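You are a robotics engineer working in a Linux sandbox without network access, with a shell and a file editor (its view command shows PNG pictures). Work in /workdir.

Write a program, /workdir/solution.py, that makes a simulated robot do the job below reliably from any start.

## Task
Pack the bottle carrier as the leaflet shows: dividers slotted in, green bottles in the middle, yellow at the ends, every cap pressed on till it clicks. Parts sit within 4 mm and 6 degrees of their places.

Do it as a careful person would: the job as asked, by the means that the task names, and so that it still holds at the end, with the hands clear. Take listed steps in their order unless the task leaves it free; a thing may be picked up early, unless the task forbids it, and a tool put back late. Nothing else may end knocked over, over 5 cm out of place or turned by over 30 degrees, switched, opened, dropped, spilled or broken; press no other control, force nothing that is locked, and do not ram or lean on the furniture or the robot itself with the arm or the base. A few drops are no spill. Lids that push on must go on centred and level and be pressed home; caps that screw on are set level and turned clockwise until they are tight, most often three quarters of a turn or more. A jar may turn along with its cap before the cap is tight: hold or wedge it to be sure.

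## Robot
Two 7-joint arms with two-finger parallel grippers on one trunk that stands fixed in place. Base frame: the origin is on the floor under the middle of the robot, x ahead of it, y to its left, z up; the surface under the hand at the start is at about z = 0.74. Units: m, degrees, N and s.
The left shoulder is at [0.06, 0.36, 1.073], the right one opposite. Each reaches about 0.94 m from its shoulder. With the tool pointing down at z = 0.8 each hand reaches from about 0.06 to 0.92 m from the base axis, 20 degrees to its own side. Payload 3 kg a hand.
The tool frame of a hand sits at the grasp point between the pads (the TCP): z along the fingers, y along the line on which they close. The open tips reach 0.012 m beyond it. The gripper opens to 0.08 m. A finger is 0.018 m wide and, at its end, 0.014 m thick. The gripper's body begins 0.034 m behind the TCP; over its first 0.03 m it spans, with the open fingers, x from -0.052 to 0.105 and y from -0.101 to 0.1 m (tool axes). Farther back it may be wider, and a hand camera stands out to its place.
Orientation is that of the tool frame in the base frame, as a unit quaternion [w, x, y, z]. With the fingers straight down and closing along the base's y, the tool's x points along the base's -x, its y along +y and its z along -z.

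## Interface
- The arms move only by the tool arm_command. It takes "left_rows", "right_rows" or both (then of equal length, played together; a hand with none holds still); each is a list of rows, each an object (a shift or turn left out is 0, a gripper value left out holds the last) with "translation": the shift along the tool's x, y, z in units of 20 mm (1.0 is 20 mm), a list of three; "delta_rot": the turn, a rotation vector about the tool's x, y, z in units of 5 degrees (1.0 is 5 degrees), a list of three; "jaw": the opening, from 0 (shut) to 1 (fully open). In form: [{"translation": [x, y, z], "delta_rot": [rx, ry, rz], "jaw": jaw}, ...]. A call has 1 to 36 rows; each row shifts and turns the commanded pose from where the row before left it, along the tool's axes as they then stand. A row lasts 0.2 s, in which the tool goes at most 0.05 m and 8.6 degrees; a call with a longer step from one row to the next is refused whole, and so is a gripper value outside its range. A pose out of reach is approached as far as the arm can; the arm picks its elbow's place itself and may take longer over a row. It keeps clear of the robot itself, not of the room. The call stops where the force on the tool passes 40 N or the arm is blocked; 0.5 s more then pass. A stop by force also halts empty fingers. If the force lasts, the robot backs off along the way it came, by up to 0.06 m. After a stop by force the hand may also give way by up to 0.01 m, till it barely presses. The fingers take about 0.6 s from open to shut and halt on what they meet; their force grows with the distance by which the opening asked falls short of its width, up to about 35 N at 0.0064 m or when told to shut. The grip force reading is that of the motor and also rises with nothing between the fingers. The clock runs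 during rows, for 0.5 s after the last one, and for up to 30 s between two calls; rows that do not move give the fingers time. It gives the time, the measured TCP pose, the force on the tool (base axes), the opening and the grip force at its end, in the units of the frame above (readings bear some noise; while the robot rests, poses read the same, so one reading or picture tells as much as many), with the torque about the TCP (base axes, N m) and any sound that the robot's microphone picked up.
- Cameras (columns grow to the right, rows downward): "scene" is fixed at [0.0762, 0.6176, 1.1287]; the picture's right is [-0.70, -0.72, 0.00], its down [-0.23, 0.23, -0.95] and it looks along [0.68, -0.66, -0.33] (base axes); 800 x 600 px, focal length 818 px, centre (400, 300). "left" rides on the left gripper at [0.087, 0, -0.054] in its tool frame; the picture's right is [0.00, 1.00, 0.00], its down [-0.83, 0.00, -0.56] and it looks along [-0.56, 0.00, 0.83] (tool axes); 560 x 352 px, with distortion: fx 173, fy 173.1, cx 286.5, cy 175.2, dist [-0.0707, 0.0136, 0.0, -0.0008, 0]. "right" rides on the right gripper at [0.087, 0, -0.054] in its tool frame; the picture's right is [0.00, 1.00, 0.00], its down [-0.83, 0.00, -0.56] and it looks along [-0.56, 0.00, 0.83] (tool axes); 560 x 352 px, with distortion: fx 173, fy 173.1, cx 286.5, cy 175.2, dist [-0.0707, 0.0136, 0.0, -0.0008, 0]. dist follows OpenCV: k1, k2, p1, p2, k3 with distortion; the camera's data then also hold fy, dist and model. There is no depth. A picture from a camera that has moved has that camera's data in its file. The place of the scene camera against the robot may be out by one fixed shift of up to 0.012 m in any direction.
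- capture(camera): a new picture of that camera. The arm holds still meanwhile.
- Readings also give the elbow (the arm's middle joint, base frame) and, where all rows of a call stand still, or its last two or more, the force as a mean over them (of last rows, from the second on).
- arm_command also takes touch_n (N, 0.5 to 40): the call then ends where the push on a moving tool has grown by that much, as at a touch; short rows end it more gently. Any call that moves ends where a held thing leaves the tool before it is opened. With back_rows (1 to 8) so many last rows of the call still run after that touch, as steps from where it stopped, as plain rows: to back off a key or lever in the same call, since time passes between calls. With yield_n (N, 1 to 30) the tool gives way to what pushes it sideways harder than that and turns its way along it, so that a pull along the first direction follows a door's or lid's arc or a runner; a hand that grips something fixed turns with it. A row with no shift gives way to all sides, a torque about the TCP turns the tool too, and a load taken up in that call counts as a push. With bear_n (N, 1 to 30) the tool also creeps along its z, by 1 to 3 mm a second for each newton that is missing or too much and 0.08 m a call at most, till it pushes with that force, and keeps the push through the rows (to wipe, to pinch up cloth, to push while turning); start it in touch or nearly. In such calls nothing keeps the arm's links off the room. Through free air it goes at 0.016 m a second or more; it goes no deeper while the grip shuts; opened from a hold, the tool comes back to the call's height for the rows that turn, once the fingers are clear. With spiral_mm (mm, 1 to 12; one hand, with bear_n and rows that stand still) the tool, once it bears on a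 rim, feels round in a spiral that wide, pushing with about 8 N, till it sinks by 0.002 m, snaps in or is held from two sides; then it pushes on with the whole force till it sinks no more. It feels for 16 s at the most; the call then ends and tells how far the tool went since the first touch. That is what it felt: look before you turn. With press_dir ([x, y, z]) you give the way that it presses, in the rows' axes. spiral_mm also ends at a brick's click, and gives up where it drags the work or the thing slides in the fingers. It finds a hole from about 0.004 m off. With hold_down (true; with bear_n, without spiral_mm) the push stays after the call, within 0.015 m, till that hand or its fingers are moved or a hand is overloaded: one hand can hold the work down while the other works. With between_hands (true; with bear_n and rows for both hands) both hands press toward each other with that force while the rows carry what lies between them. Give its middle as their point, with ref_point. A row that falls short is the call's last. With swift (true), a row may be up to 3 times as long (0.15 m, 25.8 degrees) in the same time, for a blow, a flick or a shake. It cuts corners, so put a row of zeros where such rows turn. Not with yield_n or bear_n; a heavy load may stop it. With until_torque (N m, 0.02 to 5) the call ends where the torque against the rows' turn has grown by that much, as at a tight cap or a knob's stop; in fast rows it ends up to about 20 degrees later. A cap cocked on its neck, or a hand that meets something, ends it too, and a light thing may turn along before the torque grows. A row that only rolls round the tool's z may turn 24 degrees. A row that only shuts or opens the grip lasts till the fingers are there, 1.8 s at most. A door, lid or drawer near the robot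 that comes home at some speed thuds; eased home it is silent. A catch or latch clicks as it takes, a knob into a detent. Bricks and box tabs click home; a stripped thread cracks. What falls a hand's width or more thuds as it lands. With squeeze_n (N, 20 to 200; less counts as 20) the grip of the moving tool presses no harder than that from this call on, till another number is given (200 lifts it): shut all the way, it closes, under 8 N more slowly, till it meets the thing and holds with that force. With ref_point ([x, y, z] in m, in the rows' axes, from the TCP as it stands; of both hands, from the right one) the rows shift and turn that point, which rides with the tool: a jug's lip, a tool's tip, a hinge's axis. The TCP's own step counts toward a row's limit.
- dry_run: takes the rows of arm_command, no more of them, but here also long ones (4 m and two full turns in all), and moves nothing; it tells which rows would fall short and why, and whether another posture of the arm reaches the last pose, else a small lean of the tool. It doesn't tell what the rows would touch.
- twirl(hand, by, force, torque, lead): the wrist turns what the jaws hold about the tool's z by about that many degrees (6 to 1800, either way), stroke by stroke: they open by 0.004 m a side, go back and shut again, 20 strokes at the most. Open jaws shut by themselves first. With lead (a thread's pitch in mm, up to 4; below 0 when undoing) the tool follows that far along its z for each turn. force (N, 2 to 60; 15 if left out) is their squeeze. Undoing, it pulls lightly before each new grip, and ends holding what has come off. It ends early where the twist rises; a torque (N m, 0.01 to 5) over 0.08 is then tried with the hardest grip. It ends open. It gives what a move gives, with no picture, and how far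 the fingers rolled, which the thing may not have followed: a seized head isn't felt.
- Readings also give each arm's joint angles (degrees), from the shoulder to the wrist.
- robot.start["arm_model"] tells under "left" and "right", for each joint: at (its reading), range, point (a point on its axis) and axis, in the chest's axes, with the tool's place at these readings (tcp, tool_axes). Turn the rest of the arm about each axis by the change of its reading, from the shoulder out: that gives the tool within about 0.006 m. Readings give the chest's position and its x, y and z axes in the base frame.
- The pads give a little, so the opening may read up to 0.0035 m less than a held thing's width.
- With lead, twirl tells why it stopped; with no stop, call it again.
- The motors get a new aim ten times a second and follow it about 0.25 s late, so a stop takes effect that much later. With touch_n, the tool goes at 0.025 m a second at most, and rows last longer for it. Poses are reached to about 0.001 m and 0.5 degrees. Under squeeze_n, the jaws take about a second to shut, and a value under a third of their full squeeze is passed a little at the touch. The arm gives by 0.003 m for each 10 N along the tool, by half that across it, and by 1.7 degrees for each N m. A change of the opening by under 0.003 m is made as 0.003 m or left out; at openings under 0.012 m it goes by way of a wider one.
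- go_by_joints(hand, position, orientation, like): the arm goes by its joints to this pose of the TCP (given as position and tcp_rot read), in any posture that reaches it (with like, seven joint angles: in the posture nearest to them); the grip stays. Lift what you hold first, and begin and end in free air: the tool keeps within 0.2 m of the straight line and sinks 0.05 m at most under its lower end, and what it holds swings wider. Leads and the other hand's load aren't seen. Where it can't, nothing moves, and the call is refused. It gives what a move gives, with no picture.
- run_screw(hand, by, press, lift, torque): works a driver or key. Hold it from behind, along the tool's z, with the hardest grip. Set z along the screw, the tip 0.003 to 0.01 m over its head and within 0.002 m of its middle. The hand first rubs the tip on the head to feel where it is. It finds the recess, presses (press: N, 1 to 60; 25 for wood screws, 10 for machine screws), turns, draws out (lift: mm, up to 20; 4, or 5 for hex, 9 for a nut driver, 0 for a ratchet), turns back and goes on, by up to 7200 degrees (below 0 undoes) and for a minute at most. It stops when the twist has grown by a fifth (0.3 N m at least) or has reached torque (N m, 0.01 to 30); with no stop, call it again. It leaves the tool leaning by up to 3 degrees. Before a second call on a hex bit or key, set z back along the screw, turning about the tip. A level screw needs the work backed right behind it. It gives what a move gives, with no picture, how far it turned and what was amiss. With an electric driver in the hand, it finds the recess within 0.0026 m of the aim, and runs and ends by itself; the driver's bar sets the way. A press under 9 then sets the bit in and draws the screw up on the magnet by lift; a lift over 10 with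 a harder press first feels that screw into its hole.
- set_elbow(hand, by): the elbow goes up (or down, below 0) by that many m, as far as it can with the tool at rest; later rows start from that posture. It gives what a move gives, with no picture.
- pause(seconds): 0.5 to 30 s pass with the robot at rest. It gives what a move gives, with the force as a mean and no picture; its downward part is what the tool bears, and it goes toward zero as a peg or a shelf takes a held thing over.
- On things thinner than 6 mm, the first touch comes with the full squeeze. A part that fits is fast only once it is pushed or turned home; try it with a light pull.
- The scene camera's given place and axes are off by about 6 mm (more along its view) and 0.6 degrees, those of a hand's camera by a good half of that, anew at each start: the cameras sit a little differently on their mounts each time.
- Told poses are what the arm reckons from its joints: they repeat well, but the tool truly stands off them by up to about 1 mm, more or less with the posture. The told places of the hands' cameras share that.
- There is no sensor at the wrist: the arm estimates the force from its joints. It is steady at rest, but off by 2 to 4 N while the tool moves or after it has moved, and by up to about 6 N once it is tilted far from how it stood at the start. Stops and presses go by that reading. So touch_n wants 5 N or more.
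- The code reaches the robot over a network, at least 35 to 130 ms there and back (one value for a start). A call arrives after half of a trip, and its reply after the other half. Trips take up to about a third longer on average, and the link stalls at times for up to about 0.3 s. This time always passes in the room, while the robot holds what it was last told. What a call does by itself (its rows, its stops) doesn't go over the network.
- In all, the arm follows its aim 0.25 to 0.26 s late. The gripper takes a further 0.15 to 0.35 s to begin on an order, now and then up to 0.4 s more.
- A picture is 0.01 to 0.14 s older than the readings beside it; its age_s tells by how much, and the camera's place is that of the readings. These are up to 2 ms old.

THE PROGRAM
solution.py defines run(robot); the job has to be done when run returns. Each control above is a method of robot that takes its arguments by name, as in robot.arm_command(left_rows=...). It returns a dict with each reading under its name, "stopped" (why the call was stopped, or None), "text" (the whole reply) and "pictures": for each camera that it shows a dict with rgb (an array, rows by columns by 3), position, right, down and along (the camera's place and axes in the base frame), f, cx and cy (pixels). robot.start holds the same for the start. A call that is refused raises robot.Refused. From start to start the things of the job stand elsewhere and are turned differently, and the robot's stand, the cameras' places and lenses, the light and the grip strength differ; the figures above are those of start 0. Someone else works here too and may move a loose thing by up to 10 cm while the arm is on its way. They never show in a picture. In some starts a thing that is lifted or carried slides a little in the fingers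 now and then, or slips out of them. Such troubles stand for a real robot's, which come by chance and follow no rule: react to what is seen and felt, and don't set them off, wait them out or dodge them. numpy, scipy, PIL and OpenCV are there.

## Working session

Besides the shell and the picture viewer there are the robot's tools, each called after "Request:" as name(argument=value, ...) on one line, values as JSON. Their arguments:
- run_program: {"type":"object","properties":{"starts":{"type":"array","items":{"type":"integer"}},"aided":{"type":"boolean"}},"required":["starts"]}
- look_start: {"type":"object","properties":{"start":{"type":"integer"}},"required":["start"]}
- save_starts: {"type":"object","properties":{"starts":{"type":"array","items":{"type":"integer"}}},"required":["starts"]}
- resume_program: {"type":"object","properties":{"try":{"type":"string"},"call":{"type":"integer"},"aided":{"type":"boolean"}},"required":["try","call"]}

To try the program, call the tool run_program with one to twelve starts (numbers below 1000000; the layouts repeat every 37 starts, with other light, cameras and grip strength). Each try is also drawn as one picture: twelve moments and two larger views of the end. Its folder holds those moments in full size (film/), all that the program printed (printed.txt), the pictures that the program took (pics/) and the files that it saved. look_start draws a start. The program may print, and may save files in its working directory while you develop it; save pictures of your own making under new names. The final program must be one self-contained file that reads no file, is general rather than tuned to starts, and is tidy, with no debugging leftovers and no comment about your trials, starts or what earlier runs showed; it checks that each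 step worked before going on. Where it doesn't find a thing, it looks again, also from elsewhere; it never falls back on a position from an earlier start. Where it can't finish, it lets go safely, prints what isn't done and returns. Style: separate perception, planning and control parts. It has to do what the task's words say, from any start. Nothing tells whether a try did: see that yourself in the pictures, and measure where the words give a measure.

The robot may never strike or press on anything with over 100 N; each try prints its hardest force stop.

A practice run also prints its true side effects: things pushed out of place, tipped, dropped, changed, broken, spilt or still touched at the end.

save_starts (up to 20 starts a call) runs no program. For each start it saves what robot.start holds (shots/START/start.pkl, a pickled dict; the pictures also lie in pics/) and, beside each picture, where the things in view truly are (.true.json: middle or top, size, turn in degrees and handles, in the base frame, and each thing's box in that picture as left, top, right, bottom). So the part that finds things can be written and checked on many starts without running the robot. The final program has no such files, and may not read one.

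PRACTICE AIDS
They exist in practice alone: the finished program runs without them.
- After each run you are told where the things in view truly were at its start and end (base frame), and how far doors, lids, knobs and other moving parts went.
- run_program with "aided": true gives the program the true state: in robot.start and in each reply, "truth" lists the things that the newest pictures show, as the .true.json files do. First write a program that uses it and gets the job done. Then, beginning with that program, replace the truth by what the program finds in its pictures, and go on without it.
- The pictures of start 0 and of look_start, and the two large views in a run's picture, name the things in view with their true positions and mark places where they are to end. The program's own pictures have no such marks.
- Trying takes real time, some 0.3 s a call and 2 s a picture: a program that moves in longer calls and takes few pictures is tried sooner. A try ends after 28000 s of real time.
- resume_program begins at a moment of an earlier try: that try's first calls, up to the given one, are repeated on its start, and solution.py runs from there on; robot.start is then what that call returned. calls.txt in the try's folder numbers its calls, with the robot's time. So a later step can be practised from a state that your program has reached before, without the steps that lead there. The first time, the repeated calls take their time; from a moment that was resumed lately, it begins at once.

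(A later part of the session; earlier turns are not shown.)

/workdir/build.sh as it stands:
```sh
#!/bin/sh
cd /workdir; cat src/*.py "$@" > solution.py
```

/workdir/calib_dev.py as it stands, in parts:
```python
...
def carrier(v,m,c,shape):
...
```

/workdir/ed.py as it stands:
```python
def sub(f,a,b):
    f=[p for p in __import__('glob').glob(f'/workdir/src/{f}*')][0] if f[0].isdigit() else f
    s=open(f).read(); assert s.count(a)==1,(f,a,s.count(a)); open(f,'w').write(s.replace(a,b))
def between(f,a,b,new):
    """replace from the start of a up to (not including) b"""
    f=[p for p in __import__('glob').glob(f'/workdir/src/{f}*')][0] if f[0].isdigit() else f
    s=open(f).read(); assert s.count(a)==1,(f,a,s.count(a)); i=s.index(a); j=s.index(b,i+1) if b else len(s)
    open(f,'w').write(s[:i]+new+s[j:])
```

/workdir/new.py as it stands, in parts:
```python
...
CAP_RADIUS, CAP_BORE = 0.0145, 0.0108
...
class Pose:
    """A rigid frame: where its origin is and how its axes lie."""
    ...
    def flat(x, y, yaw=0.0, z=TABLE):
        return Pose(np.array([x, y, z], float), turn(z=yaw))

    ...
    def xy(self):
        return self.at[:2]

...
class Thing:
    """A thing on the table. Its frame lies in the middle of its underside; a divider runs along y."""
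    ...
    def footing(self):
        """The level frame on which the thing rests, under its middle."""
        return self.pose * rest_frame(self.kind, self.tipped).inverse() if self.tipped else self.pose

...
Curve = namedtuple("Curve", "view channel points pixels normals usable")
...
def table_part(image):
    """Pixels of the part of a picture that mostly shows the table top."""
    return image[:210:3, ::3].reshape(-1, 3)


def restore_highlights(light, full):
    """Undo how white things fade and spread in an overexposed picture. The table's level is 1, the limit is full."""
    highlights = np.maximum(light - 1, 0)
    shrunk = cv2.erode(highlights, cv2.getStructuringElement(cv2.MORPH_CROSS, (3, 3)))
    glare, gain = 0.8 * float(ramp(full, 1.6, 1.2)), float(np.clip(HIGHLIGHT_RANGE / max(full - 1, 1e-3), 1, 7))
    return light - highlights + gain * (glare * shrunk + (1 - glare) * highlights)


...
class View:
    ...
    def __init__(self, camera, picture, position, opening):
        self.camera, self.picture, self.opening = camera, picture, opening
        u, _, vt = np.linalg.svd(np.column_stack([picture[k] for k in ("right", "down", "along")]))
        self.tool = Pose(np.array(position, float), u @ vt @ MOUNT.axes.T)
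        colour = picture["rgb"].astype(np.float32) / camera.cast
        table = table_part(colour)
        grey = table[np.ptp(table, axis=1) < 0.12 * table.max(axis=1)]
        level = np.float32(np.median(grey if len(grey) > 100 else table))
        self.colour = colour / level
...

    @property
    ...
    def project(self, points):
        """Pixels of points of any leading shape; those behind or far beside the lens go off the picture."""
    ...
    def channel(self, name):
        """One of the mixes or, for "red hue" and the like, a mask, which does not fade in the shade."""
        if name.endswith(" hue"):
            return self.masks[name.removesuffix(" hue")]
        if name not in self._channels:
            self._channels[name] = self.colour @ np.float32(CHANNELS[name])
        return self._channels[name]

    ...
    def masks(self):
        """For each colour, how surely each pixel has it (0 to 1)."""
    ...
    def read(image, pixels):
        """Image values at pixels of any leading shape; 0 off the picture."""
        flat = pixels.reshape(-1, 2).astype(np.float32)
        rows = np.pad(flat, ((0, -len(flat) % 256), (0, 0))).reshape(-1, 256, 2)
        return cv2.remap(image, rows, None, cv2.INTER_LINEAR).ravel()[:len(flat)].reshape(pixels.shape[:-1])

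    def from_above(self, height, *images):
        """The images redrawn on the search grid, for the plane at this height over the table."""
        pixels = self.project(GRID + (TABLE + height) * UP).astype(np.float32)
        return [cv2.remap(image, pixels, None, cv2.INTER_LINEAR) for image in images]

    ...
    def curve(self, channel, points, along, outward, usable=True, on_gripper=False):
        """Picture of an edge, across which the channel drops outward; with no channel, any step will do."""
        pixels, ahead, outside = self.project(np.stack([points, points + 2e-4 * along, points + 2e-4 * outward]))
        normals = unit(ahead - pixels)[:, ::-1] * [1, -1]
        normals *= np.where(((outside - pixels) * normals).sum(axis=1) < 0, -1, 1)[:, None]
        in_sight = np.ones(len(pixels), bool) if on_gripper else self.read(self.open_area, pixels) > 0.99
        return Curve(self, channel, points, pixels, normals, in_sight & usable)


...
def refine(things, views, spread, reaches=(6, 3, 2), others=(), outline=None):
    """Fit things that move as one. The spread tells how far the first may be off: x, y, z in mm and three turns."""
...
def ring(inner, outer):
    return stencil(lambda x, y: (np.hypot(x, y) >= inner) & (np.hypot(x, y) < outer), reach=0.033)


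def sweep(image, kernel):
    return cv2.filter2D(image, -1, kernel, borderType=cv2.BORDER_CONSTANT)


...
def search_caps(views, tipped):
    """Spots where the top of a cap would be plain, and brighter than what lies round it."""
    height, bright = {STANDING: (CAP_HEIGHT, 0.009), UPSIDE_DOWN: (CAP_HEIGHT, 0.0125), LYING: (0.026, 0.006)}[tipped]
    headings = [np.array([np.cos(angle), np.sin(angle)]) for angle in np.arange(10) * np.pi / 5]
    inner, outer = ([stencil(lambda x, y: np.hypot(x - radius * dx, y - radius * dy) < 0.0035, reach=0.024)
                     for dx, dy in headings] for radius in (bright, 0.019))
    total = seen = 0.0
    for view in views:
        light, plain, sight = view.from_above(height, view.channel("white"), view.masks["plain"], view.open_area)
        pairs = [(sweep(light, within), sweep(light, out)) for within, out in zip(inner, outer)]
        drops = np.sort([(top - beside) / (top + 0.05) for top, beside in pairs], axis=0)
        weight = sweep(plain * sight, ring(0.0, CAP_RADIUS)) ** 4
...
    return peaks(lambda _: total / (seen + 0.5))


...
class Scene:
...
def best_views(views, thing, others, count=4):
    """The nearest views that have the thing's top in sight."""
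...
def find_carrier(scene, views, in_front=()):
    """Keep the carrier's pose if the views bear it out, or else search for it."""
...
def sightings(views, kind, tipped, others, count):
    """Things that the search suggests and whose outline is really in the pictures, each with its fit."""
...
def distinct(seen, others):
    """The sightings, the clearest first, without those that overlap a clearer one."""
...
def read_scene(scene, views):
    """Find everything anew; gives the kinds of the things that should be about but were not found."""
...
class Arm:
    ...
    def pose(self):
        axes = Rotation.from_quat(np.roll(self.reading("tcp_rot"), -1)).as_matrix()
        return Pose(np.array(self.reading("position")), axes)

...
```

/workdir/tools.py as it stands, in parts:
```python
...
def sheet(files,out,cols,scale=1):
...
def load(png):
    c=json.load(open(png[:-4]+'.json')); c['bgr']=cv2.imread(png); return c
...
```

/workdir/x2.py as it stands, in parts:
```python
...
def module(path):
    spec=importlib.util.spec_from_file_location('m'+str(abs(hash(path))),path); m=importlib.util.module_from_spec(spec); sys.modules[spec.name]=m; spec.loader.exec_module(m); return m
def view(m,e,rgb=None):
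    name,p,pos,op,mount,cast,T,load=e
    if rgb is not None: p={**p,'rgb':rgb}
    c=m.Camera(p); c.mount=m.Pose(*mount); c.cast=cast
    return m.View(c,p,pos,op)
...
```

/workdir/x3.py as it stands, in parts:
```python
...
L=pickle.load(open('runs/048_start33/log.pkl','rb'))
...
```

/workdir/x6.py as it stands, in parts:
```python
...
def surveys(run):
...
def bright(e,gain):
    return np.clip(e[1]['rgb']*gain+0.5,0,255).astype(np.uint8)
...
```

```bash
cd /workdir && cat > x7.py <<'E'
import pickle,numpy as np,re,sys,time
from x2 import module,view
from x6 import surveys,bright
np.set_printoptions(precision=1,suppress=True,linewidth=220)
m=module('new.py'); target=float(sys.argv[1])
for r in sys.argv[2:]:
    r='runs/'+r; L=pickle.load(open(r+'/log.pkl','rb')); a,b,l,caps=surveys(r)[0]
    gain={e[0]:target/np.median(m.table_part(e[1]['rgb'])) for e in L[:2]}
    V=[view(m,e,bright(e,gain[e[0]])) for e in L[a:b]]
    ref=[(k,float(x)/1e3,float(y)/1e3) for k,x,y in re.findall(r'(green|yellow|cap)\[\s*([-\d.]+)\s+([-\d.]+)',l)]
    S=m.Scene(); t=time.time(); missing=m.read_scene(S,V)
    err={}
    for th in S.loose: err.setdefault(th.kind,[]).append(min(np.hypot(th.footing.xy[0]-x,th.footing.xy[1]-y) for k,x,y in ref if k==th.kind)*1e3+1000*bool(th.tipped))
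    print(r,'missing',missing,{k:round(float(max(v)),1) for k,v in err.items()},'carrier',S.carrier.pose.xy*1e3,'rack',S.rack.pose.xy*1e3,'ref',l.split('carrier')[1][:45],f'{time.time()-t:.0f}s',flush=True)
E
(timeout 570 python3 -u x3.py new.py > tmp/x3.txt 2>&1 &); timeout 570 python3 x7.py 210 041_start112 041_start113 041_start114 041_start115 041_start116 041_start117 041_start119 037_start88 037_start89 037_start90 037_start91 037_start93 036_start81 036_start82 036_start83 036_start84; cut -c1-250 tmp/x3.txt
```

```text
runs/041_start112 missing ['cap', 'cap', 'cap'] {'green': 0.2, 'yellow': 0.7, 'cap': 0.5} carrier [642.6  -0.2] rack [795.7 -30.9] ref  [641.9  -0.3] rack [796.  -30.9] -1.6 green[ 23s
runs/041_start113 missing ['cap', 'cap'] {'green': 0.3, 'yellow': 0.3, 'cap': 0.4} carrier [642.5 -50.1] rack [782.6 -25.1] ref  [642.1 -50.4] rack [782.9 -25.2] 0.5 green[8 22s
runs/041_start114 missing [] {'green': 0.2, 'yellow': 0.1, 'cap': 0.3} carrier [640.9   0. ] rack [795.1  -0.7] ref  [641.   -0.1] rack [794.9  -0.7] 3.2 green[7 8s
runs/041_start115 missing [] {'green': 0.1, 'yellow': 0.1, 'cap': 0.4} carrier [642.2  -0.7] rack [795.2 -18.9] ref  [642.2  -0.8] rack [795.2 -18.9] 23.5 green[ 8s
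runs/041_start116 missing ['cap', 'cap'] {'green': 0.3, 'yellow': 0.3, 'cap': 0.5} carrier [641.9   0. ] rack [816.8  -1.4] ref  [641.7  -0.5] rack [816.9  -1.4] -0.2 green[ 25s
runs/041_start117 missing [] {'green': 0.1, 'yellow': 0.1, 'cap': 0.6} carrier [642.    0.3] rack [784.6   9.1] ref  [641.9   0. ] rack [784.6   9.1] 1.1 green[  24s
runs/041_start119 missing ['cap', 'cap'] {'green': 0.1, 'yellow': 0.2, 'cap': 0.5} carrier [642.2   0.3] rack [804.1 -61. ] ref  [642.    0.4] rack [804.1 -61. ] 12.7 green[ 22s
runs/037_start88 missing ['cap', 'cap'] {'green': 0.2, 'yellow': 0.3, 'cap': 0.2} carrier [641.8 -49.3] rack [793.4 -17.7] ref  [641.8 -49.5] rack [793.4 -17.7] -13.2 green 23s
runs/037_start89 missing ['cap', 'cap', 'cap'] {'green': 0.7, 'yellow': 0.2, 'cap': 0.7} carrier [ 641.8 -100.1] rack [796.  -52.6] ref  [ 642.1 -100.1] rack [796.1 -52.6] 1.2 green 18s
runs/037_start90 missing ['cap'] {'green': 0.1, 'yellow': 0.2, 'cap': 0.5} carrier [641.7  99.7] rack [802.1  99.5] ref  [641.5  99.5] rack [802.1  99.4] -0.4 green[ 19s
runs/037_start91 missing [] {'green': 0.1, 'yellow': 0.1, 'cap': 0.4} carrier [642.8   0.1] rack [799.5  -3.2] ref  [641.9   0.1] rack [802.6  -3.3] 3.6 green[  21s
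runs/037_start93 missing ['cap', 'cap'] {'green': 0.1, 'yellow': 0.1, 'cap': 0.4} carrier [641.2  -0.4] rack [795.9 -14.9] ref  [640.8  -0.2] rack [795.8 -14.9] 1.1 green[7 19s
runs/036_start81 missing [] {'green': 0.1, 'yellow': 0.2, 'cap': 0.3} carrier [641.3  -0.1] rack [799.   -9.3] ref  [641.5  -0.4] rack [799.   -9.3] -8.9 green[ 6s
runs/036_start82 missing [] {'green': 0.1, 'yellow': 0.2, 'cap': 0.4} carrier [642.6   0.6] rack [804. -61.] ref  [642.4   0.1] rack [804.2 -60.9] 12.6 green[ 19s
runs/036_start83 missing [] {'green': 0.2, 'yellow': 0.2, 'cap': 0.4} carrier [642.5   0.6] rack [782.7  50.7] ref  [642.4   0.2] rack [782.8  50.7] -1.3 green[ 7s
runs/036_start84 missing ['cap', 'cap', 'cap', 'cap'] {'green': 0.1, 'yellow': 0.3, 'cap': 0.3} carrier [642.3  -0. ] rack [783.5   1.2] ref  [642.    0.1] rack [783.5   1.2] 2.3 green[  19s
new.py
14 22 want 8 found 8 [] [586. 124.]1.00 [587. 255.]0.98 [ 603. -268.]0.93 [ 372. -141.]1.00 [482.  -4.]1.00 [507. 157.]1.00 [ 432. -254.]1.00 [ 520. -382.]1.00
14 30 want 8 found 8 [] [483.  -4.]1.00 [508. 157.]1.00 [ 434. -254.]0.97 [587. 255.]1.00 [586. 124.]1.00 [ 520. -382.]0.97 [ 603. -268.]0.90 [ 373. -141.]0.95
59 67 want 8 found 8 [] [ 603. -268.]1.00 [587. 255.]1.00 [586. 125.]1.00 [ 372. -141.]1.00 [482.  -4.]1.00 [507. 156.]1.00 [ 432. -254.]1.00 [ 521. -382.]1.00
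59 75 want 8 found 8 [] [ 433. -254.]1.00 [482.  -4.]1.00 [507. 156.]1.00 [ 603. -268.]1.00 [ 520. -382.]0.99 [586. 125.]1.00 [587. 255.]0.98 [ 373. -141.]1.00
89 97 want 8 found 8 [] [586. 125.]1.00 [587. 255.]0.98 [ 603. -268.]0.90 [482.  -4.]0.97 [507. 157.]0.97 [ 432. -254.]1.00 [ 520. -382.]1.00 [ 334. -196.]1.00
89 105 want 8 found 8 [] [482.  -4.]1.00 [ 434. -254.]1.00 [507. 156.]1.00 [587. 255.]1.00 [ 520. -382.]0.99 [586. 124.]1.00 [ 603. -268.]0.90 [ 336. -195.]0.88
114 122 want 5 found 5 [] [ 603. -268.]0.89 [507. 157.]1.00 [ 432. -254.]1.00 [ 521. -382.]0.92 [ 334. -195.]1.00
114 130 want 5 found 5 [] [ 433. -254.]1.00 [507. 156.]1.00 [ 603. -268.]0.97 [ 520. -382.]0.99 [ 336. -195.]0.95
133 141 want 4 found 4 [] [ 603. -268.]1.00 [507. 157.]1.00 [ 432. -254.]1.00 [ 520. -382.]1.00
133 149 want 4 found 4 [] [ 433. -254.]1.00 [507. 157.]1.00 [ 603. -268.]1.00 [ 520. -382.]0.99
149 157 want 4 found 4 [] [ 603. -267.]0.85 [507. 157.]0.94 [ 432. -254.]1.00 [ 519. -381.]0.92
149 165 want 4 found 4 [] [507. 156.]1.00 [ 433. -255.]0.99 [ 604. -268.]0.94 [ 520. -382.]0.96
```

```bash
cd /workdir && cat > x8.py <<'E'
import pickle,numpy as np,re,sys,time,cv2
from x2 import module,view
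from x6 import surveys,bright
from tools import sheet
np.set_printoptions(precision=1,suppress=True,linewidth=220)
m=module('new.py'); target=float(sys.argv[1]); hand=sys.argv[2]; ims=[]
for r in sys.argv[3:]:
    r='runs/'+r; L=pickle.load(open(r+'/log.pkl','rb')); a,b,l,caps=surveys(r)[0]
    gain={e[0]:target/np.median(m.table_part(e[1]['rgb'])) if e[0]==hand else 1 for e in L[:2]}
    V=[view(m,e,bright(e,gain[e[0]])) for e in L[a:b]]
    ref=[m.Thing(k,m.Pose.flat(float(x)/1e3,float(y)/1e3)) for k,x,y in re.findall(r'(green|yellow)\[\s*([-\d.]+)\s+([-\d.]+)',l)]
    S=m.Scene(); m.find_carrier(S,V); others=[S.carrier,*ref]
    seen=m.distinct(list(m.sightings(V,'cap',0,others,20)),others)
    lost=[c for c in caps if min(np.hypot(*(t.pose.xy-c[:2])) for t,_ in seen)>0.005]
    note=[]
    for c in lost:
        t=m.Thing('cap',m.Pose.flat(*c[:2])); B=m.best_views(V,t,others); _,fit=m.refine([t],B,m.ON_TABLE,(10,6,4,3),others)
        rank=next((i for i,(p,s) in enumerate(m.search_caps(V,0)) if np.hypot(*(p.xy-c[:2]))<0.012),None)
        note.append((c[:2],round(float(fit.support),2),rank))
        for v in B:
            u=v.project(t.middle); x,y=int(np.clip(u[0],0,559)),int(np.clip(u[1],0,351)); R=22
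            ims.append(cv2.resize(np.pad(v.picture['rgb'][...,::-1],((R,R),(R,R),(0,0)))[y:y+2*R,x:x+2*R],None,fx=3,fy=3))
    print(r,hand,'levels',[int(np.median(m.table_part(v.picture['rgb']))) for v in V],'extra',len(seen)-len(caps)+len(lost),'lost',note,flush=True)
if ims: sheet(ims[:48],f'tmp/lost_{hand}.png',12)
E
R="041_start112 041_start113 041_start114 041_start115 041_start116 041_start117 041_start119 037_start88 037_start89 037_start90 037_start91 037_start93 036_start81 036_start82 036_start83 036_start84"
(python3 x8.py 210 left $R > tmp/l.txt 2>&1 &); python3 x8.py 210 right $R; sleep 25; cat tmp/l.txt
python3 - <<'E'
import pickle,numpy as np
L=pickle.load(open('runs/048_start33/log.pkl','rb')); print('real 33',[int(np.median(e[1]['rgb'][:210:3,::3])) for e in L[14:22]])
E
```

```text
runs/041_start112 right levels [115, 113, 116, 131, 192, 174, 190, 228] extra 0 lost []
runs/041_start113 right levels [101, 89, 96, 111, 185, 170, 188, 223] extra 0 lost []
runs/041_start114 right levels [146, 126, 138, 155, 167, 169, 166, 199] extra 0 lost []
runs/041_start115 right levels [96, 93, 91, 112, 168, 174, 171, 220] extra 0 lost []
runs/041_start116 right levels [103, 94, 103, 125, 200, 202, 205, 227] extra 0 lost []
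runs/041_start117 right levels [141, 120, 118, 152, 183, 190, 194, 239] extra 0 lost []
runs/041_start119 right levels [118, 96, 103, 134, 185, 182, 191, 219] extra 0 lost []
runs/037_start88 right levels [120, 117, 125, 142, 217, 181, 199, 228] extra 0 lost []
runs/037_start89 right levels [115, 99, 99, 117, 186, 186, 192, 225] extra 0 lost []
runs/037_start90 right levels [122, 99, 111, 132, 198, 167, 199, 225] extra 0 lost []
runs/037_start91 right levels [127, 106, 103, 132, 179, 169, 182, 206] extra 0 lost []
runs/037_start93 right levels [136, 126, 121, 157, 172, 161, 178, 202] extra 0 lost []
runs/036_start81 right levels [113, 99, 107, 127, 198, 189, 190, 233] extra 0 lost []
runs/036_start82 right levels [124, 103, 102, 125, 197, 203, 177, 227] extra 0 lost []
runs/036_start83 right levels [110, 94, 104, 115, 202, 190, 205, 255] extra 0 lost []
runs/036_start84 right levels [131, 117, 132, 147, 200, 193, 208, 224] extra 0 lost []
runs/041_start112 left levels [224, 220, 226, 255, 127, 115, 126, 151] extra 0 lost [((0.5264, 0.166), 0.79, 12), ((0.4177, 0.0456), 0.67, 16), ((0.44210000000000005, -0.08170000000000001), 0.69, 17)]
runs/041_start113 left levels [219, 193, 208, 240, 102, 94, 104, 123] extra 0 lost [((0.49119999999999997, -0.0045), 0.72, 17)]
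runs/041_start114 left levels [206, 178, 194, 218, 125, 126, 124, 149] extra 0 lost []
runs/041_start115 left levels [172, 167, 163, 201, 99, 103, 101, 130] extra 0 lost []
runs/041_start116 left levels [197, 179, 197, 239, 118, 119, 121, 134] extra 0 lost [((0.4802, 0.0288), 0.67, 19)]
runs/041_start117 left levels [210, 179, 176, 226, 134, 139, 142, 175] extra 0 lost []
runs/041_start119 left levels [214, 174, 186, 243, 127, 125, 131, 150] extra 0 lost [((0.5223, -0.2481), 0.67, 11), ((0.4229, -0.17959999999999998), 0.75, 14), ((0.4643, -0.1023), 0.72, 16)]
runs/037_start88 left levels [214, 208, 222, 253, 118, 98, 108, 124] extra 0 lost [((0.459, 0.0844), 0.69, 20), ((0.4814, -0.2565), 0.72, 21)]
runs/037_start89 left levels [216, 186, 186, 219, 102, 102, 105, 123] extra 0 lost [((0.5146000000000001, 0.0198), 0.72, 19), ((0.3946, 0.095), 0.72, 17)]
runs/037_start90 left levels [212, 172, 193, 229, 122, 103, 123, 139] extra 0 lost [((0.5034, -0.1527), 0.69, 20)]
runs/037_start91 left levels [220, 184, 179, 229, 132, 125, 134, 152] extra 0 lost []
runs/037_start93 left levels [203, 188, 180, 234, 122, 114, 126, 143] extra 0 lost [((0.4809, -0.1043), 0.67, 23), ((0.49069999999999997, -0.19169999999999998), 0.69, 24)]
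runs/036_start81 left levels [196, 172, 186, 220, 129, 123, 124, 152] extra 0 lost []
runs/036_start82 left levels [241, 200, 198, 243, 118, 122, 106, 136] extra 0 lost []
runs/036_start83 left levels [197, 169, 187, 206, 122, 115, 124, 154] extra 0 lost []
runs/036_start84 left levels [222, 198, 224, 249, 83, 80, 86, 93] extra 0 lost [((0.44989999999999997, -0.095), 0.67, 21), ((0.48369999999999996, -0.17930000000000001), 0.61, 22), ((0.497, -0.0347), 0.58, 23)]
real 33 [120, 96, 120, 128, 189, 203, 198, 212]
```

View /workdir/tmp/lost_left.png

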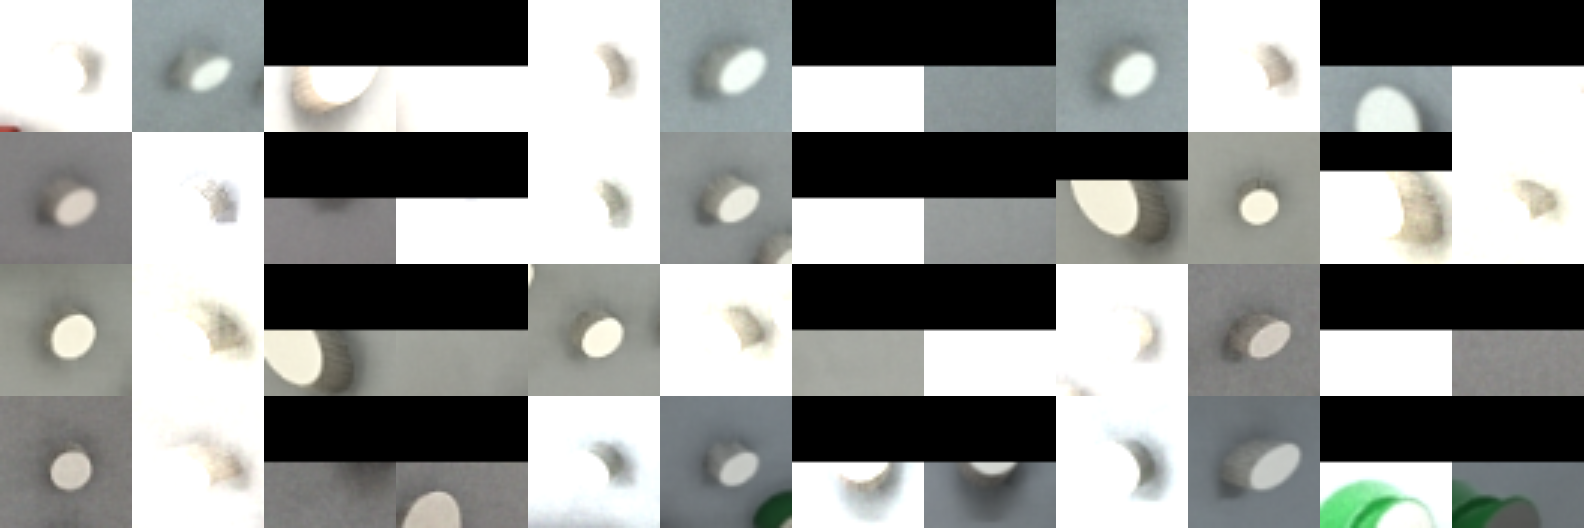

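```bash
cd /workdir && python3 - <<'E'
from ed import *
sub('20','''        self._channels = {"white": restore_highlights(self.colour[..., 2], 255 / camera.cast[2] / level)}
''','''        full = 255 / camera.cast[2] / level
        self._channels = {"white": restore_highlights(self.colour[..., 2], full)}
        self.burnt_out = np.float32((cv2.blur(picture["rgb"][..., 2], (3, 3)) > 248) & (full < 1.35))
''')
sub('20','''        return Curve(self, channel, points''','''        if channel == "white":
            in_sight &= self.read(self.burnt_out, pixels + 4 * normals) < 0.5
        return Curve(self, channel, points''')
sub('22','''        light, plain, sight = view.from_above(height, view.channel("white"), view.masks["plain"], view.open_area)
''','''        light, plain, sight, burnt = view.from_above(height, view.channel("white"), view.masks["plain"],
                                                     view.open_area, view.burnt_out)
''')
sub('22','''        weight = sweep(plain * sight, ring(0.0, CAP_RADIUS)) ** 4
''','''        weight = (sweep(plain * sight, ring(0.0, CAP_RADIUS)) * (1 - sweep(burnt, ring(0.018, 0.024)))) ** 4
''')
E
cat src/*.py > new.py
R="041_start112 041_start113 041_start114 041_start115 041_start116 041_start117 041_start119 037_start88 037_start89 037_start90 037_start91 037_start93 036_start81 036_start82 036_start83 036_start84"
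(python3 x8.py 210 right $R > tmp/r.txt 2>&1; python3 -u x3.py new.py > tmp/x3.txt 2>&1 ) & python3 x8.py 210 left $R; timeout 400 python3 x7.py 210 $R | cut -c1-130; wait; cat tmp/r.txt; cut -c1-230 tmp/x3.txt
```

```text
runs/041_start112 left levels [224, 220, 226, 255, 127, 115, 126, 151] extra 0 lost [((0.4156, 0.3158), 1.0, 10)]
runs/041_start113 left levels [219, 193, 208, 240, 102, 94, 104, 123] extra 0 lost []
runs/041_start114 left levels [206, 178, 194, 218, 125, 126, 124, 149] extra 0 lost []
runs/041_start115 left levels [172, 167, 163, 201, 99, 103, 101, 130] extra 0 lost []
runs/041_start116 left levels [197, 179, 197, 239, 118, 119, 121, 134] extra 0 lost []
runs/041_start117 left levels [210, 179, 176, 226, 134, 139, 142, 175] extra 0 lost []
runs/041_start119 left levels [214, 174, 186, 243, 127, 125, 131, 150] extra 0 lost []
runs/037_start88 left levels [214, 208, 222, 253, 118, 98, 108, 124] extra 0 lost []
runs/037_start89 left levels [216, 186, 186, 219, 102, 102, 105, 123] extra 0 lost []
runs/037_start90 left levels [212, 172, 193, 229, 122, 103, 123, 139] extra 0 lost []
runs/037_start91 left levels [220, 184, 179, 229, 132, 125, 134, 152] extra 0 lost []
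runs/037_start93 left levels [203, 188, 180, 234, 122, 114, 126, 143] extra 0 lost []
runs/036_start81 left levels [196, 172, 186, 220, 129, 123, 124, 152] extra 0 lost []
runs/036_start82 left levels [241, 200, 198, 243, 118, 122, 106, 136] extra 0 lost []
runs/036_start83 left levels [197, 169, 187, 206, 122, 115, 124, 154] extra 0 lost []
runs/036_start84 left levels [222, 198, 224, 249, 83, 80, 86, 93] extra 0 lost []
runs/041_start112 missing ['cap', 'cap'] {'green': 0.2, 'yellow': 0.7, 'cap': 0.6} carrier [642.6  -0.2] rack [795.7 -30.9] ref  [
runs/041_start113 missing [] {'green': 0.3, 'yellow': 0.3, 'cap': 0.6} carrier [642.5 -50.1] rack [782.6 -25.1] ref  [642.1 -50.4]
runs/041_start114 missing [] {'green': 0.2, 'yellow': 0.1, 'cap': 0.3} carrier [640.9   0. ] rack [795.1  -0.7] ref  [641.   -0.1]
runs/041_start115 missing [] {'green': 0.1, 'yellow': 0.1, 'cap': 0.4} carrier [642.2  -0.7] rack [795.2 -18.9] ref  [642.2  -0.8]
runs/041_start116 missing [] {'green': 0.3, 'yellow': 0.4, 'cap': 0.6} carrier [641.9   0. ] rack [816.8  -1.4] ref  [641.7  -0.5]
runs/041_start117 missing [] {'green': 0.1, 'yellow': 0.1, 'cap': 0.6} carrier [642.    0.3] rack [784.6   9.1] ref  [641.9   0. ]
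runs/041_start119 missing [] {'green': 0.1, 'yellow': 0.2, 'cap': 1.0} carrier [642.2   0.3] rack [804.1 -61. ] ref  [642.    0.4]
runs/037_start88 missing [] {'green': 0.2, 'yellow': 0.3, 'cap': 0.2} carrier [641.8 -49.3] rack [793.4 -17.7] ref  [641.8 -49.5] 
runs/037_start89 missing [] {'green': 0.5, 'yellow': 0.3, 'cap': 1.1} carrier [ 641.8 -100.1] rack [796.  -52.6] ref  [ 642.1 -100
runs/037_start90 missing [] {'green': 0.1, 'yellow': 0.2, 'cap': 0.8} carrier [641.7  99.7] rack [802.1  99.5] ref  [641.5  99.5] 
runs/037_start91 missing [] {'green': 0.1, 'yellow': 0.1, 'cap': 0.5} carrier [642.8   0.1] rack [799.5  -3.2] ref  [641.9   0.1] 
runs/037_start93 missing [] {'green': 0.1, 'yellow': 0.1, 'cap': 0.9} carrier [641.2  -0.4] rack [795.9 -14.9] ref  [640.8  -0.2] 
runs/036_start81 missing [] {'green': 0.1, 'yellow': 0.2, 'cap': 0.3} carrier [641.3  -0.1] rack [799.   -9.3] ref  [641.5  -0.4] 
runs/036_start82 missing [] {'green': 0.1, 'yellow': 0.2, 'cap': 0.4} carrier [642.6   0.6] rack [804. -61.] ref  [642.4   0.1] ra
runs/036_start83 missing [] {'green': 0.2, 'yellow': 0.2, 'cap': 0.3} carrier [642.5   0.6] rack [782.7  50.7] ref  [642.4   0.2] 
runs/036_start84 missing [] {'green': 0.1, 'yellow': 0.3, 'cap': 0.6} carrier [642.3  -0. ] rack [783.5   1.2] ref  [642.    0.1] 
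runs/041_start112 right levels [115, 113, 116, 131, 192, 174, 190, 228] extra 0 lost []
runs/041_start113 right levels [101, 89, 96, 111, 185, 170, 188, 223] extra 0 lost []
runs/041_start114 right levels [146, 126, 138, 155, 167, 169, 166, 199] extra 0 lost []
runs/041_start115 right levels [96, 93, 91, 112, 168, 174, 171, 220] extra 0 lost []
runs/041_start116 right levels [103, 94, 103, 125, 200, 202, 205, 227] extra 0 lost []
runs/041_start117 right levels [141, 120, 118, 152, 183, 190, 194, 239] extra 0 lost []
runs/041_start119 right levels [118, 96, 103, 134, 185, 182, 191, 219] extra 0 lost []
runs/037_start88 right levels [120, 117, 125, 142, 217, 181, 199, 228] extra 0 lost []
runs/037_start89 right levels [115, 99, 99, 117, 186, 186, 192, 225] extra 0 lost []
runs/037_start90 right levels [122, 99, 111, 132, 198, 167, 199, 225] extra 0 lost []
runs/037_start91 right levels [127, 106, 103, 132, 179, 169, 182, 206] extra 0 lost []
runs/037_start93 right levels [136, 126, 121, 157, 172, 161, 178, 202] extra 0 lost []
runs/036_start81 right levels [113, 99, 107, 127, 198, 189, 190, 233] extra 0 lost []
runs/036_start82 right levels [124, 103, 102, 125, 197, 203, 177, 227] extra 0 lost []
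runs/036_start83 right levels [110, 94, 104, 115, 202, 190, 205, 255] extra 0 lost []
runs/036_start84 right levels [131, 117, 132, 147, 200, 193, 208, 224] extra 0 lost []
new.py
14 22 want 8 found 8 [] [586. 124.]1.00 [ 603. -268.]1.00 [587. 255.]0.98 [ 372. -141.]1.00 [482.  -4.]1.00 [507. 157.]1.00 [ 432. -254.]1.00 [ 520. -382.]1.00
14 30 want 8 found 8 [] [483.  -4.]1.00 [508. 157.]1.00 [ 434. -254.]0.97 [587. 255.]1.00 [586. 124.]1.00 [ 603. -268.]0.97 [ 373. -141.]1.00 [ 520. -382.]0.97
59 67 want 8 found 8 [] [ 603. -268.]1.00 [587. 255.]1.00 [586. 125.]1.00 [ 372. -141.]1.00 [482.  -4.]1.00 [507. 156.]1.00 [ 432. -254.]1.00 [ 521. -382.]1.00
59 75 want 8 found 8 [] [ 433. -254.]1.00 [482.  -4.]1.00 [507. 156.]1.00 [ 603. -268.]1.00 [ 520. -382.]0.99 [586. 125.]1.00 [587. 255.]0.98 [ 373. -141.]1.00
89 97 want 8 found 8 [] [586. 125.]1.00 [587. 255.]0.98 [ 603. -268.]1.00 [482.  -4.]0.97 [507. 157.]0.97 [ 432. -254.]1.00 [ 520. -382.]1.00 [ 334. -196.]1.00
89 105 want 8 found 8 [] [482.  -4.]1.00 [507. 156.]1.00 [ 434. -254.]1.00 [587. 255.]1.00 [ 520. -382.]0.99 [586. 124.]1.00 [ 604. -268.]1.00 [ 336. -195.]0.88
114 122 want 5 found 5 [] [ 603. -268.]0.94 [507. 157.]0.97 [ 432. -254.]1.00 [ 520. -382.]1.00 [ 334. -195.]1.00
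114 130 want 5 found 5 [] [ 433. -254.]1.00 [507. 156.]1.00 [ 520. -382.]0.99 [ 603. -268.]0.95 [ 336. -195.]0.95
133 141 want 4 found 4 [] [ 603. -268.]1.00 [507. 157.]1.00 [ 432. -254.]1.00 [ 520. -382.]1.00
133 149 want 4 found 4 [] [ 433. -254.]1.00 [507. 157.]1.00 [ 603. -268.]1.00 [ 520. -382.]0.99
149 157 want 4 found 4 [] [ 603. -267.]0.90 [507. 157.]0.94 [ 432. -254.]1.00 [ 519. -381.]0.92
149 165 want 4 found 4 [] [507. 156.]1.00 [ 433. -255.]0.99 [ 604. -268.]1.00 [ 520. -382.]0.96
```

```bash
cd /workdir && ./build.sh dev_tail.py && awk 'length>120' src/*.py | wc -l; diff <(cat src_bak_044/*.py) <(cat src/*.py)
```

```text
0
206a207
> HIGHLIGHT_RANGE = 0.6          # how much brighter than the table full white is made to count, at the least
221a223,230
> def restore_highlights(light, full):
>     """Undo how white things fade and spread in an overexposed picture. The table's level is 1, the limit is full."""
>     highlights = np.maximum(light - 1, 0)
>     shrunk = cv2.erode(highlights, cv2.getStructuringElement(cv2.MORPH_CROSS, (3, 3)))
>     glare, gain = 0.8 * float(ramp(full, 1.6, 1.2)), float(np.clip(HIGHLIGHT_RANGE / max(full - 1, 1e-3), 1, 7))
>     return light - highlights + gain * (glare * shrunk + (1 - glare) * highlights)
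> 
> 
241,242c250,254
<         self.colour = colour / np.float32(np.median(grey if len(grey) > 100 else table))
<         self._channels = {}
---
>         level = np.float32(np.median(grey if len(grey) > 100 else table))
>         self.colour = colour / level
>         full = 255 / camera.cast[2] / level
>         self._channels = {"white": restore_highlights(self.colour[..., 2], full)}
>         self.burnt_out = np.float32((cv2.blur(picture["rgb"][..., 2], (3, 3)) > 248) & (full < 1.35))
326a339,340
>         if channel == "white":
>             in_sight &= self.read(self.burnt_out, pixels + 4 * normals) < 0.5
663,666c677,682
<         light, plain, sight = view.from_above(height, view.channel("white"), view.masks["plain"], view.open_area)
<         drops = np.sort([1 - sweep(light, out) / (sweep(light, within) + 0.05) for within, out in zip(inner, outer)], 0)
<         weight = sweep(plain * sight, ring(0.0, CAP_RADIUS)) ** 4
<         total, seen = total + weight * ramp(drops[1:4].mean(axis=0), 0.08, 0.25), seen + weight
---
>         light, plain, sight, burnt = view.from_above(height, view.channel("white"), view.masks["plain"],
>                                                      view.open_area, view.burnt_out)
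>         pairs = [(sweep(light, within), sweep(light, out)) for within, out in zip(inner, outer)]
>         drops = np.sort([(top - beside) / (top + 0.05) for top, beside in pairs], axis=0)
>         weight = (sweep(plain * sight, ring(0.0, CAP_RADIUS)) * (1 - sweep(burnt, ring(0.018, 0.024)))) ** 4
>         total, seen = total + weight * ramp(drops[1:4].mean(axis=0), 0.04, 0.21), seen + weight
```

Request:
run_program(starts=[33,6,15,1040,1095,1003], aided=true)

```text
start 33: the program ran to its end; ended at 909 s after 465 calls; force stops 0; side effects: none; picture: runs/054_start33/film.png
truly, at the start (base frame, m): long divider middle [0.838, -0.03, 0.773], turned -83.0 degrees; short divider middle [0.737, -0.043, 0.773], turned -83.0 degrees; short divider middle [0.77, -0.038, 0.773], turned -83.0 degrees; short divider middle [0.804, -0.034, 0.773], turned -83.0 degrees; refill bottle middle [0.664, 0.16, 0.809], turned -101.0 degrees; refill bottle middle [0.843, 0.121, 0.809], turned -52.0 degrees; refill bottle middle [0.653, 0.271, 0.809], turned -17.0 degrees; refill bottle middle [0.741, 0.097, 0.809], turned 83.0 degrees; refill bottle middle [0.676, -0.241, 0.809], turned 107.0 degrees; refill bottle middle [0.808, -0.177, 0.809], turned 179.0 degrees; refill bottle middle [0.687, -0.363, 0.809], turned -170.0 degrees; refill bottle middle [0.842, -0.321, 0.809], turned -120.0 degrees; bottle cap middle [0.482, -0.004, 0.751], turned 71.0 degrees; bottle cap middle [0.507, 0.157, 0.751], turned 5.0 degrees; bottle cap middle [0.586, 0.125, 0.751], turned 121.0 degrees; bottle cap middle [0.586, 0.256, 0.751], turned 168.0 degrees
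truly, at the end (base frame, m): long divider middle [0.642, -0.05, 0.772], turned -90.0 degrees; short divider middle [0.643, -0.101, 0.772], turned -180.0 degrees; short divider middle [0.642, 0.002, 0.772], turned -180.0 degrees; short divider middle [0.642, -0.05, 0.772], turned 180.0 degrees; refill bottle middle [0.618, -0.023, 0.813], turned -131.0 degrees; refill bottle middle [0.668, 0.029, 0.813], turned 173.0 degrees; refill bottle middle [0.618, 0.027, 0.813], turned -47.0 degrees; refill bottle middle [0.669, -0.022, 0.813], turned 98.0 degrees; refill bottle middle [0.617, -0.129, 0.813], turned 107.0 degrees; refill bottle middle [0.669, -0.076, 0.813], turned -151.0 degrees; refill bottle middle [0.616, -0.075, 0.813], turned -155.0 degrees; refill bottle middle [0.669, -0.129, 0.813], turned -74.0 degrees; bottle cap middle [0.669, -0.022, 0.877], turned 101.0 degrees; bottle cap middle [0.668, 0.029, 0.877], turned -54.0 degrees; bottle cap middle [0.618, -0.023, 0.877], turned 166.0 degrees; bottle cap middle [0.618, 0.027, 0.877], turned -177.0 degrees
The carrier is packed.
calls 465 looks 88

start 6: the program ran to its end; ended at 913 s after 470 calls; force stops 0; side effects: none; picture: runs/054_start6/film.png
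truly, at the start (base frame, m): long divider middle [0.835, 0.01, 0.773], turned -89.0 degrees; short divider middle [0.733, 0.008, 0.773], turned -89.0 degrees; short divider middle [0.767, 0.008, 0.773], turned -89.0 degrees; short divider middle [0.801, 0.009, 0.773], turned -89.0 degrees; refill bottle middle [0.753, 0.11, 0.809], turned -86.0 degrees; refill bottle middle [0.703, 0.185, 0.809], turned 125.0 degrees; refill bottle middle [0.692, 0.31, 0.809], turned 37.0 degrees; refill bottle middle [0.788, 0.314, 0.809], turned 4.0 degrees; refill bottle middle [0.659, -0.203, 0.809], turned 126.0 degrees; refill bottle middle [0.836, -0.18, 0.809], turned 111.0 degrees; refill bottle middle [0.758, -0.187, 0.809], turned 175.0 degrees; refill bottle middle [0.782, -0.318, 0.809], turned -114.0 degrees; bottle cap middle [0.492, 0.132, 0.751], turned -151.0 degrees; bottle cap middle [0.564, 0.243, 0.751], turned 39.0 degrees; bottle cap middle [0.565, 0.149, 0.751], turned -171.0 degrees; bottle cap middle [0.476, 0.28, 0.751], turned 123.0 degrees
truly, at the end (base frame, m): long divider middle [0.625, -0.019, 0.772], turned -90.0 degrees; short divider middle [0.624, -0.071, 0.772], turned -179.0 degrees; short divider middle [0.624, 0.033, 0.772], turned -180.0 degrees; short divider middle [0.625, -0.02, 0.772], turned -180.0 degrees; refill bottle middle [0.599, 0.007, 0.813], turned -71.0 degrees; refill bottle middle [0.651, 0.058, 0.813], turned 111.0 degrees; refill bottle middle [0.597, 0.059, 0.813], turned 37.0 degrees; refill bottle middle [0.651, 0.007, 0.813], turned -11.0 degrees; refill bottle middle [0.6, -0.098, 0.813], turned 127.0 degrees; refill bottle middle [0.651, -0.045, 0.813], turned 141.0 degrees; refill bottle middle [0.6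, -0.045, 0.813], turned 175.0 degrees; refill bottle middle [0.652, -0.096, 0.813], turned -114.0 degrees; bottle cap middle [0.651, 0.007, 0.877], turned -135.0 degrees; bottle cap middle [0.651, 0.058, 0.877], turned 55.0 degrees; bottle cap middle [0.599, 0.007, 0.877], turned -140.0 degrees; bottle cap middle [0.597, 0.059, 0.877], turned 48.0 degrees
The carrier is packed.
calls 470 looks 92

start 15: the program ran to its end; ended at 1327 s after 642 calls; force stops 0; side effects: none; picture: runs/054_start15/film.png
truly, at the start (base frame, m): long divider middle [0.846, -0.052, 0.773], turned -89.0 degrees; short divider middle [0.744, -0.054, 0.773], turned -89.0 degrees; short divider middle [0.778, -0.053, 0.773], turned -89.0 degrees; short divider middle [0.812, -0.053, 0.773], turned -89.0 degrees; refill bottle middle [0.566, 0.099, 0.809], turned -82.0 degrees; refill bottle middle [0.749, 0.062, 0.809], turned -151.0 degrees; refill bottle middle [0.652, 0.141, 0.809], turned 39.0 degrees; refill bottle middle [0.792, 0.189, 0.809], turned 64.0 degrees; refill bottle middle [0.633, -0.305, 0.809], turned 103.0 degrees; refill bottle middle [0.815, -0.31, 0.809], turned 171.0 degrees; refill bottle middle [0.666, -0.404, 0.809], turned 163.0 degrees; refill bottle middle [0.71, -0.287, 0.809], turned -123.0 degrees; bottle cap middle [0.641, 0.074, 0.751], turned 21.0 degrees; bottle cap middle [0.515, 0.019, 0.751], turned 132.0 degrees; bottle cap middle [0.395, 0.094, 0.751], turned -35.0 degrees; bottle cap middle [0.551, 0.335, 0.751], turned -81.0 degrees
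truly, at the end (base frame, m): long divider middle [0.637, -0.066, 0.772], turned -91.0 degrees; short divider middle [0.636, -0.119, 0.772], turned 179.0 degrees; short divider middle [0.639, -0.015, 0.772], turned 179.0 degrees; short divider middle [0.638, -0.066, 0.772], turned 179.0 degrees; refill bottle middle [0.664, -0.042, 0.813], turned -98.0 degrees; refill bottle middle [0.612, 0.014, 0.813], turned -122.0 degrees; refill bottle middle [0.664, 0.011, 0.813], turned 23.0 degrees; refill bottle middle [0.612, -0.041, 0.813], turned 80.0 degrees; refill bottle middle [0.61, -0.144, 0.813], turned 117.0 degrees; refill bottle middle [0.663, -0.093, 0.813], turned 170.0 degrees; refill bottle middle [0.612, -0.093, 0.813], turned -170.0 degrees; refill bottle middle [0.662, -0.144, 0.813], turned -122.0 degrees; bottle cap middle [0.664, -0.042, 0.877], turned 65.0 degrees; bottle cap middle [0.663, -0.093, 0.877], turned -169.0 degrees; bottle cap middle [0.664, 0.011, 0.877], turned 9.0 degrees; bottle cap middle [0.612, 0.014, 0.877], turned -82.0 degrees
!! call 350 look 72 in put_cap_on: the cap slipped out of the right hand
Looking again: the cap slipped out of the right hand.
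!! call 513 look 108 in stand_up: the cap is not where it was
Looking again: the cap is not where it was.
!! call 534 look 117 in clear_away: a part cannot be gripped where it is
Looking again: a part cannot be gripped where it is.
The carrier is packed.
calls 640 looks 150

start 1040: the program ran to its end; ended at 941 s after 475 calls; force stops 0; side effects: none; picture: runs/054_start1040/film.png
truly, at the start (base frame, m): long divider middle [0.841, 0.002, 0.773], turned -66.0 degrees; short divider middle [0.748, -0.039, 0.773], turned -66.0 degrees; short divider middle [0.779, -0.025, 0.773], turned -66.0 degrees; short divider middle [0.81, -0.012, 0.773], turned -66.0 degrees; refill bottle middle [0.609, 0.191, 0.809], turned 99.0 degrees; refill bottle middle [0.707, 0.178, 0.809], turned -19.0 degrees; refill bottle middle [0.656, 0.322, 0.809], turned -20.0 degrees; refill bottle middle [0.823, 0.221, 0.809], turned 54.0 degrees; refill bottle middle [0.634, -0.161, 0.809], turned 93.0 degrees; refill bottle middle [0.723, -0.172, 0.809], turned 150.0 degrees; refill bottle middle [0.667, -0.296, 0.809], turned -143.0 degrees; refill bottle middle [0.843, -0.273, 0.809], turned -135.0 degrees; bottle cap middle [0.467, 0.072, 0.751], turned -153.0 degrees; bottle cap middle [0.546, 0.223, 0.751], turned 64.0 degrees; bottle cap middle [0.491, 0.256, 0.751], turned 112.0 degrees; bottle cap middle [0.552, 0.352, 0.751], turned -20.0 degrees
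truly, at the end (base frame, m): long divider middle [0.625, 0.0, 0.772], turned -90.0 degrees; short divider middle [0.625, -0.052, 0.772], turned 1.0 degrees; short divider middle [0.625, 0.052, 0.772], turned 0.0 degrees; short divider middle [0.625, 0.0, 0.772], turned -180.0 degrees; refill bottle middle [0.651, 0.025, 0.813], turned 69.0 degrees; refill bottle middle [0.649, 0.078, 0.813], turned -18.0 degrees; refill bottle middle [0.597, 0.079, 0.813], turned -20.0 degrees; refill bottle middle [0.598, 0.024, 0.813], turned 25.0 degrees; refill bottle middle [0.6, -0.078, 0.813], turned 93.0 degrees; refill bottle middle [0.598, -0.027, 0.813], turned -180.0 degrees; refill bottle middle [0.651, -0.026, 0.813], turned -143.0 degrees; refill bottle middle [0.651, -0.078, 0.813], turned -104.0 degrees; bottle cap middle [0.598, 0.024, 0.877], turned -167.0 degrees; bottle cap middle [0.649, 0.078, 0.877], turned 79.0 degrees; bottle cap middle [0.651, 0.025, 0.877], turned 127.0 degrees; bottle cap middle [0.597, 0.079, 0.877], turned -19.0 degrees
The carrier is packed.
calls 475 looks 90

start 1095: the program ran to its end; ended at 994 s after 496 calls; force stops 0; side effects: none; picture: runs/054_start1095/film.png
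truly, at the start (base frame, m): long divider middle [0.842, 0.007, 0.773], turned -93.0 degrees; short divider middle [0.74, 0.012, 0.773], turned -93.0 degrees; short divider middle [0.774, 0.011, 0.773], turned -93.0 degrees; short divider middle [0.808, 0.009, 0.773], turned -93.0 degrees; refill bottle middle [0.611, 0.184, 0.809], turned -113.0 degrees; refill bottle middle [0.766, 0.112, 0.809], turned -58.0 degrees; refill bottle middle [0.707, 0.19, 0.809], turned 35.0 degrees; refill bottle middle [0.703, 0.293, 0.809], turned 32.0 degrees; refill bottle middle [0.679, -0.195, 0.809], turned 95.0 degrees; refill bottle middle [0.764, -0.135, 0.809], turned 153.0 degrees; refill bottle middle [0.676, -0.334, 0.809], turned -178.0 degrees; refill bottle middle [0.831, -0.265, 0.809], turned -151.0 degrees; bottle cap middle [0.438, -0.012, 0.751], turned 110.0 degrees; bottle cap middle [0.447, 0.075, 0.751], turned 161.0 degrees; bottle cap middle [0.599, 0.324, 0.751], turned 70.0 degrees; bottle cap middle [0.53, 0.351, 0.751], turned 125.0 degrees
truly, at the end (base frame, m): long divider middle [0.624, 0.018, 0.772], turned -89.0 degrees; short divider middle [0.624, -0.035, 0.772], turned 1.0 degrees; short divider middle [0.623, 0.07, 0.772], turned 1.0 degrees; short divider middle [0.623, 0.018, 0.772], turned 1.0 degrees; refill bottle middle [0.65, 0.045, 0.813], turned -142.0 degrees; refill bottle middle [0.597, 0.097, 0.813], turned -43.0 degrees; refill bottle middle [0.648, 0.096, 0.813], turned 6.0 degrees; refill bottle middle [0.597, 0.043, 0.813], turned 31.0 degrees; refill bottle middle [0.599, -0.062, 0.813], turned 111.0 degrees; refill bottle middle [0.65, -0.009, 0.813], turned 140.0 degrees; refill bottle middle [0.597, -0.01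, 0.813], turned -148.0 degrees; refill bottle middle [0.651, -0.06, 0.813], turned -120.0 degrees; bottle cap middle [0.597, 0.043, 0.877], turned 68.0 degrees; bottle cap middle [0.65, 0.045, 0.877], turned -153.0 degrees; bottle cap middle [0.597, 0.097, 0.877], turned -18.0 degrees; bottle cap middle [0.648, 0.096, 0.877], turned 127.0 degrees
!! call 408 look 80 in take: the cap is not where it was
Looking again: the cap is not where it was.
The carrier is packed.
calls 496 looks 100

start 1003: the program ran to its end; ended at 935 s after 475 calls; force stops 0; side effects: none; picture: runs/054_start1003/film.png
truly, at the start (base frame, m): long divider middle [0.841, 0.002, 0.773], turned -66.0 degrees; short divider middle [0.748, -0.038, 0.773], turned -66.0 degrees; short divider middle [0.779, -0.025, 0.773], turned -66.0 degrees; short divider middle [0.81, -0.011, 0.773], turned -66.0 degrees; refill bottle middle [0.609, 0.191, 0.809], turned 99.0 degrees; refill bottle middle [0.707, 0.178, 0.809], turned -19.0 degrees; refill bottle middle [0.656, 0.323, 0.809], turned -20.0 degrees; refill bottle middle [0.823, 0.221, 0.809], turned 54.0 degrees; refill bottle middle [0.634, -0.161, 0.809], turned 93.0 degrees; refill bottle middle [0.723, -0.171, 0.809], turned 150.0 degrees; refill bottle middle [0.667, -0.296, 0.809], turned -143.0 degrees; refill bottle middle [0.843, -0.272, 0.809], turned -135.0 degrees; bottle cap middle [0.467, 0.073, 0.751], turned -153.0 degrees; bottle cap middle [0.546, 0.223, 0.751], turned 64.0 degrees; bottle cap middle [0.491, 0.256, 0.751], turned 112.0 degrees; bottle cap middle [0.552, 0.352, 0.751], turned -20.0 degrees
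truly, at the end (base frame, m): long divider middle [0.625, 0.0, 0.772], turned -90.0 degrees; short divider middle [0.625, -0.053, 0.772], turned 0.0 degrees; short divider middle [0.624, 0.052, 0.772], turned 0.0 degrees; short divider middle [0.625, -0.001, 0.772], turned -180.0 degrees; refill bottle middle [0.65, 0.024, 0.813], turned 69.0 degrees; refill bottle middle [0.65, 0.077, 0.813], turned -18.0 degrees; refill bottle middle [0.598, 0.077, 0.813], turned -21.0 degrees; refill bottle middle [0.597, 0.026, 0.813], turned 25.0 degrees; refill bottle middle [0.599, -0.079, 0.813], turned 109.0 degrees; refill bottle middle [0.598, -0.028, 0.813], turned 165.0 degrees; refill bottle middle [0.65, -0.026, 0.813], turned -143.0 degrees; refill bottle middle [0.65, -0.079, 0.813], turned -105.0 degrees; bottle cap middle [0.597, 0.026, 0.877], turned -167.0 degrees; bottle cap middle [0.65, 0.077, 0.877], turned 79.0 degrees; bottle cap middle [0.65, 0.024, 0.877], turned 127.0 degrees; bottle cap middle [0.598, 0.077, 0.877], turned -19.0 degrees
The carrier is packed.
calls 475 looks 91
```

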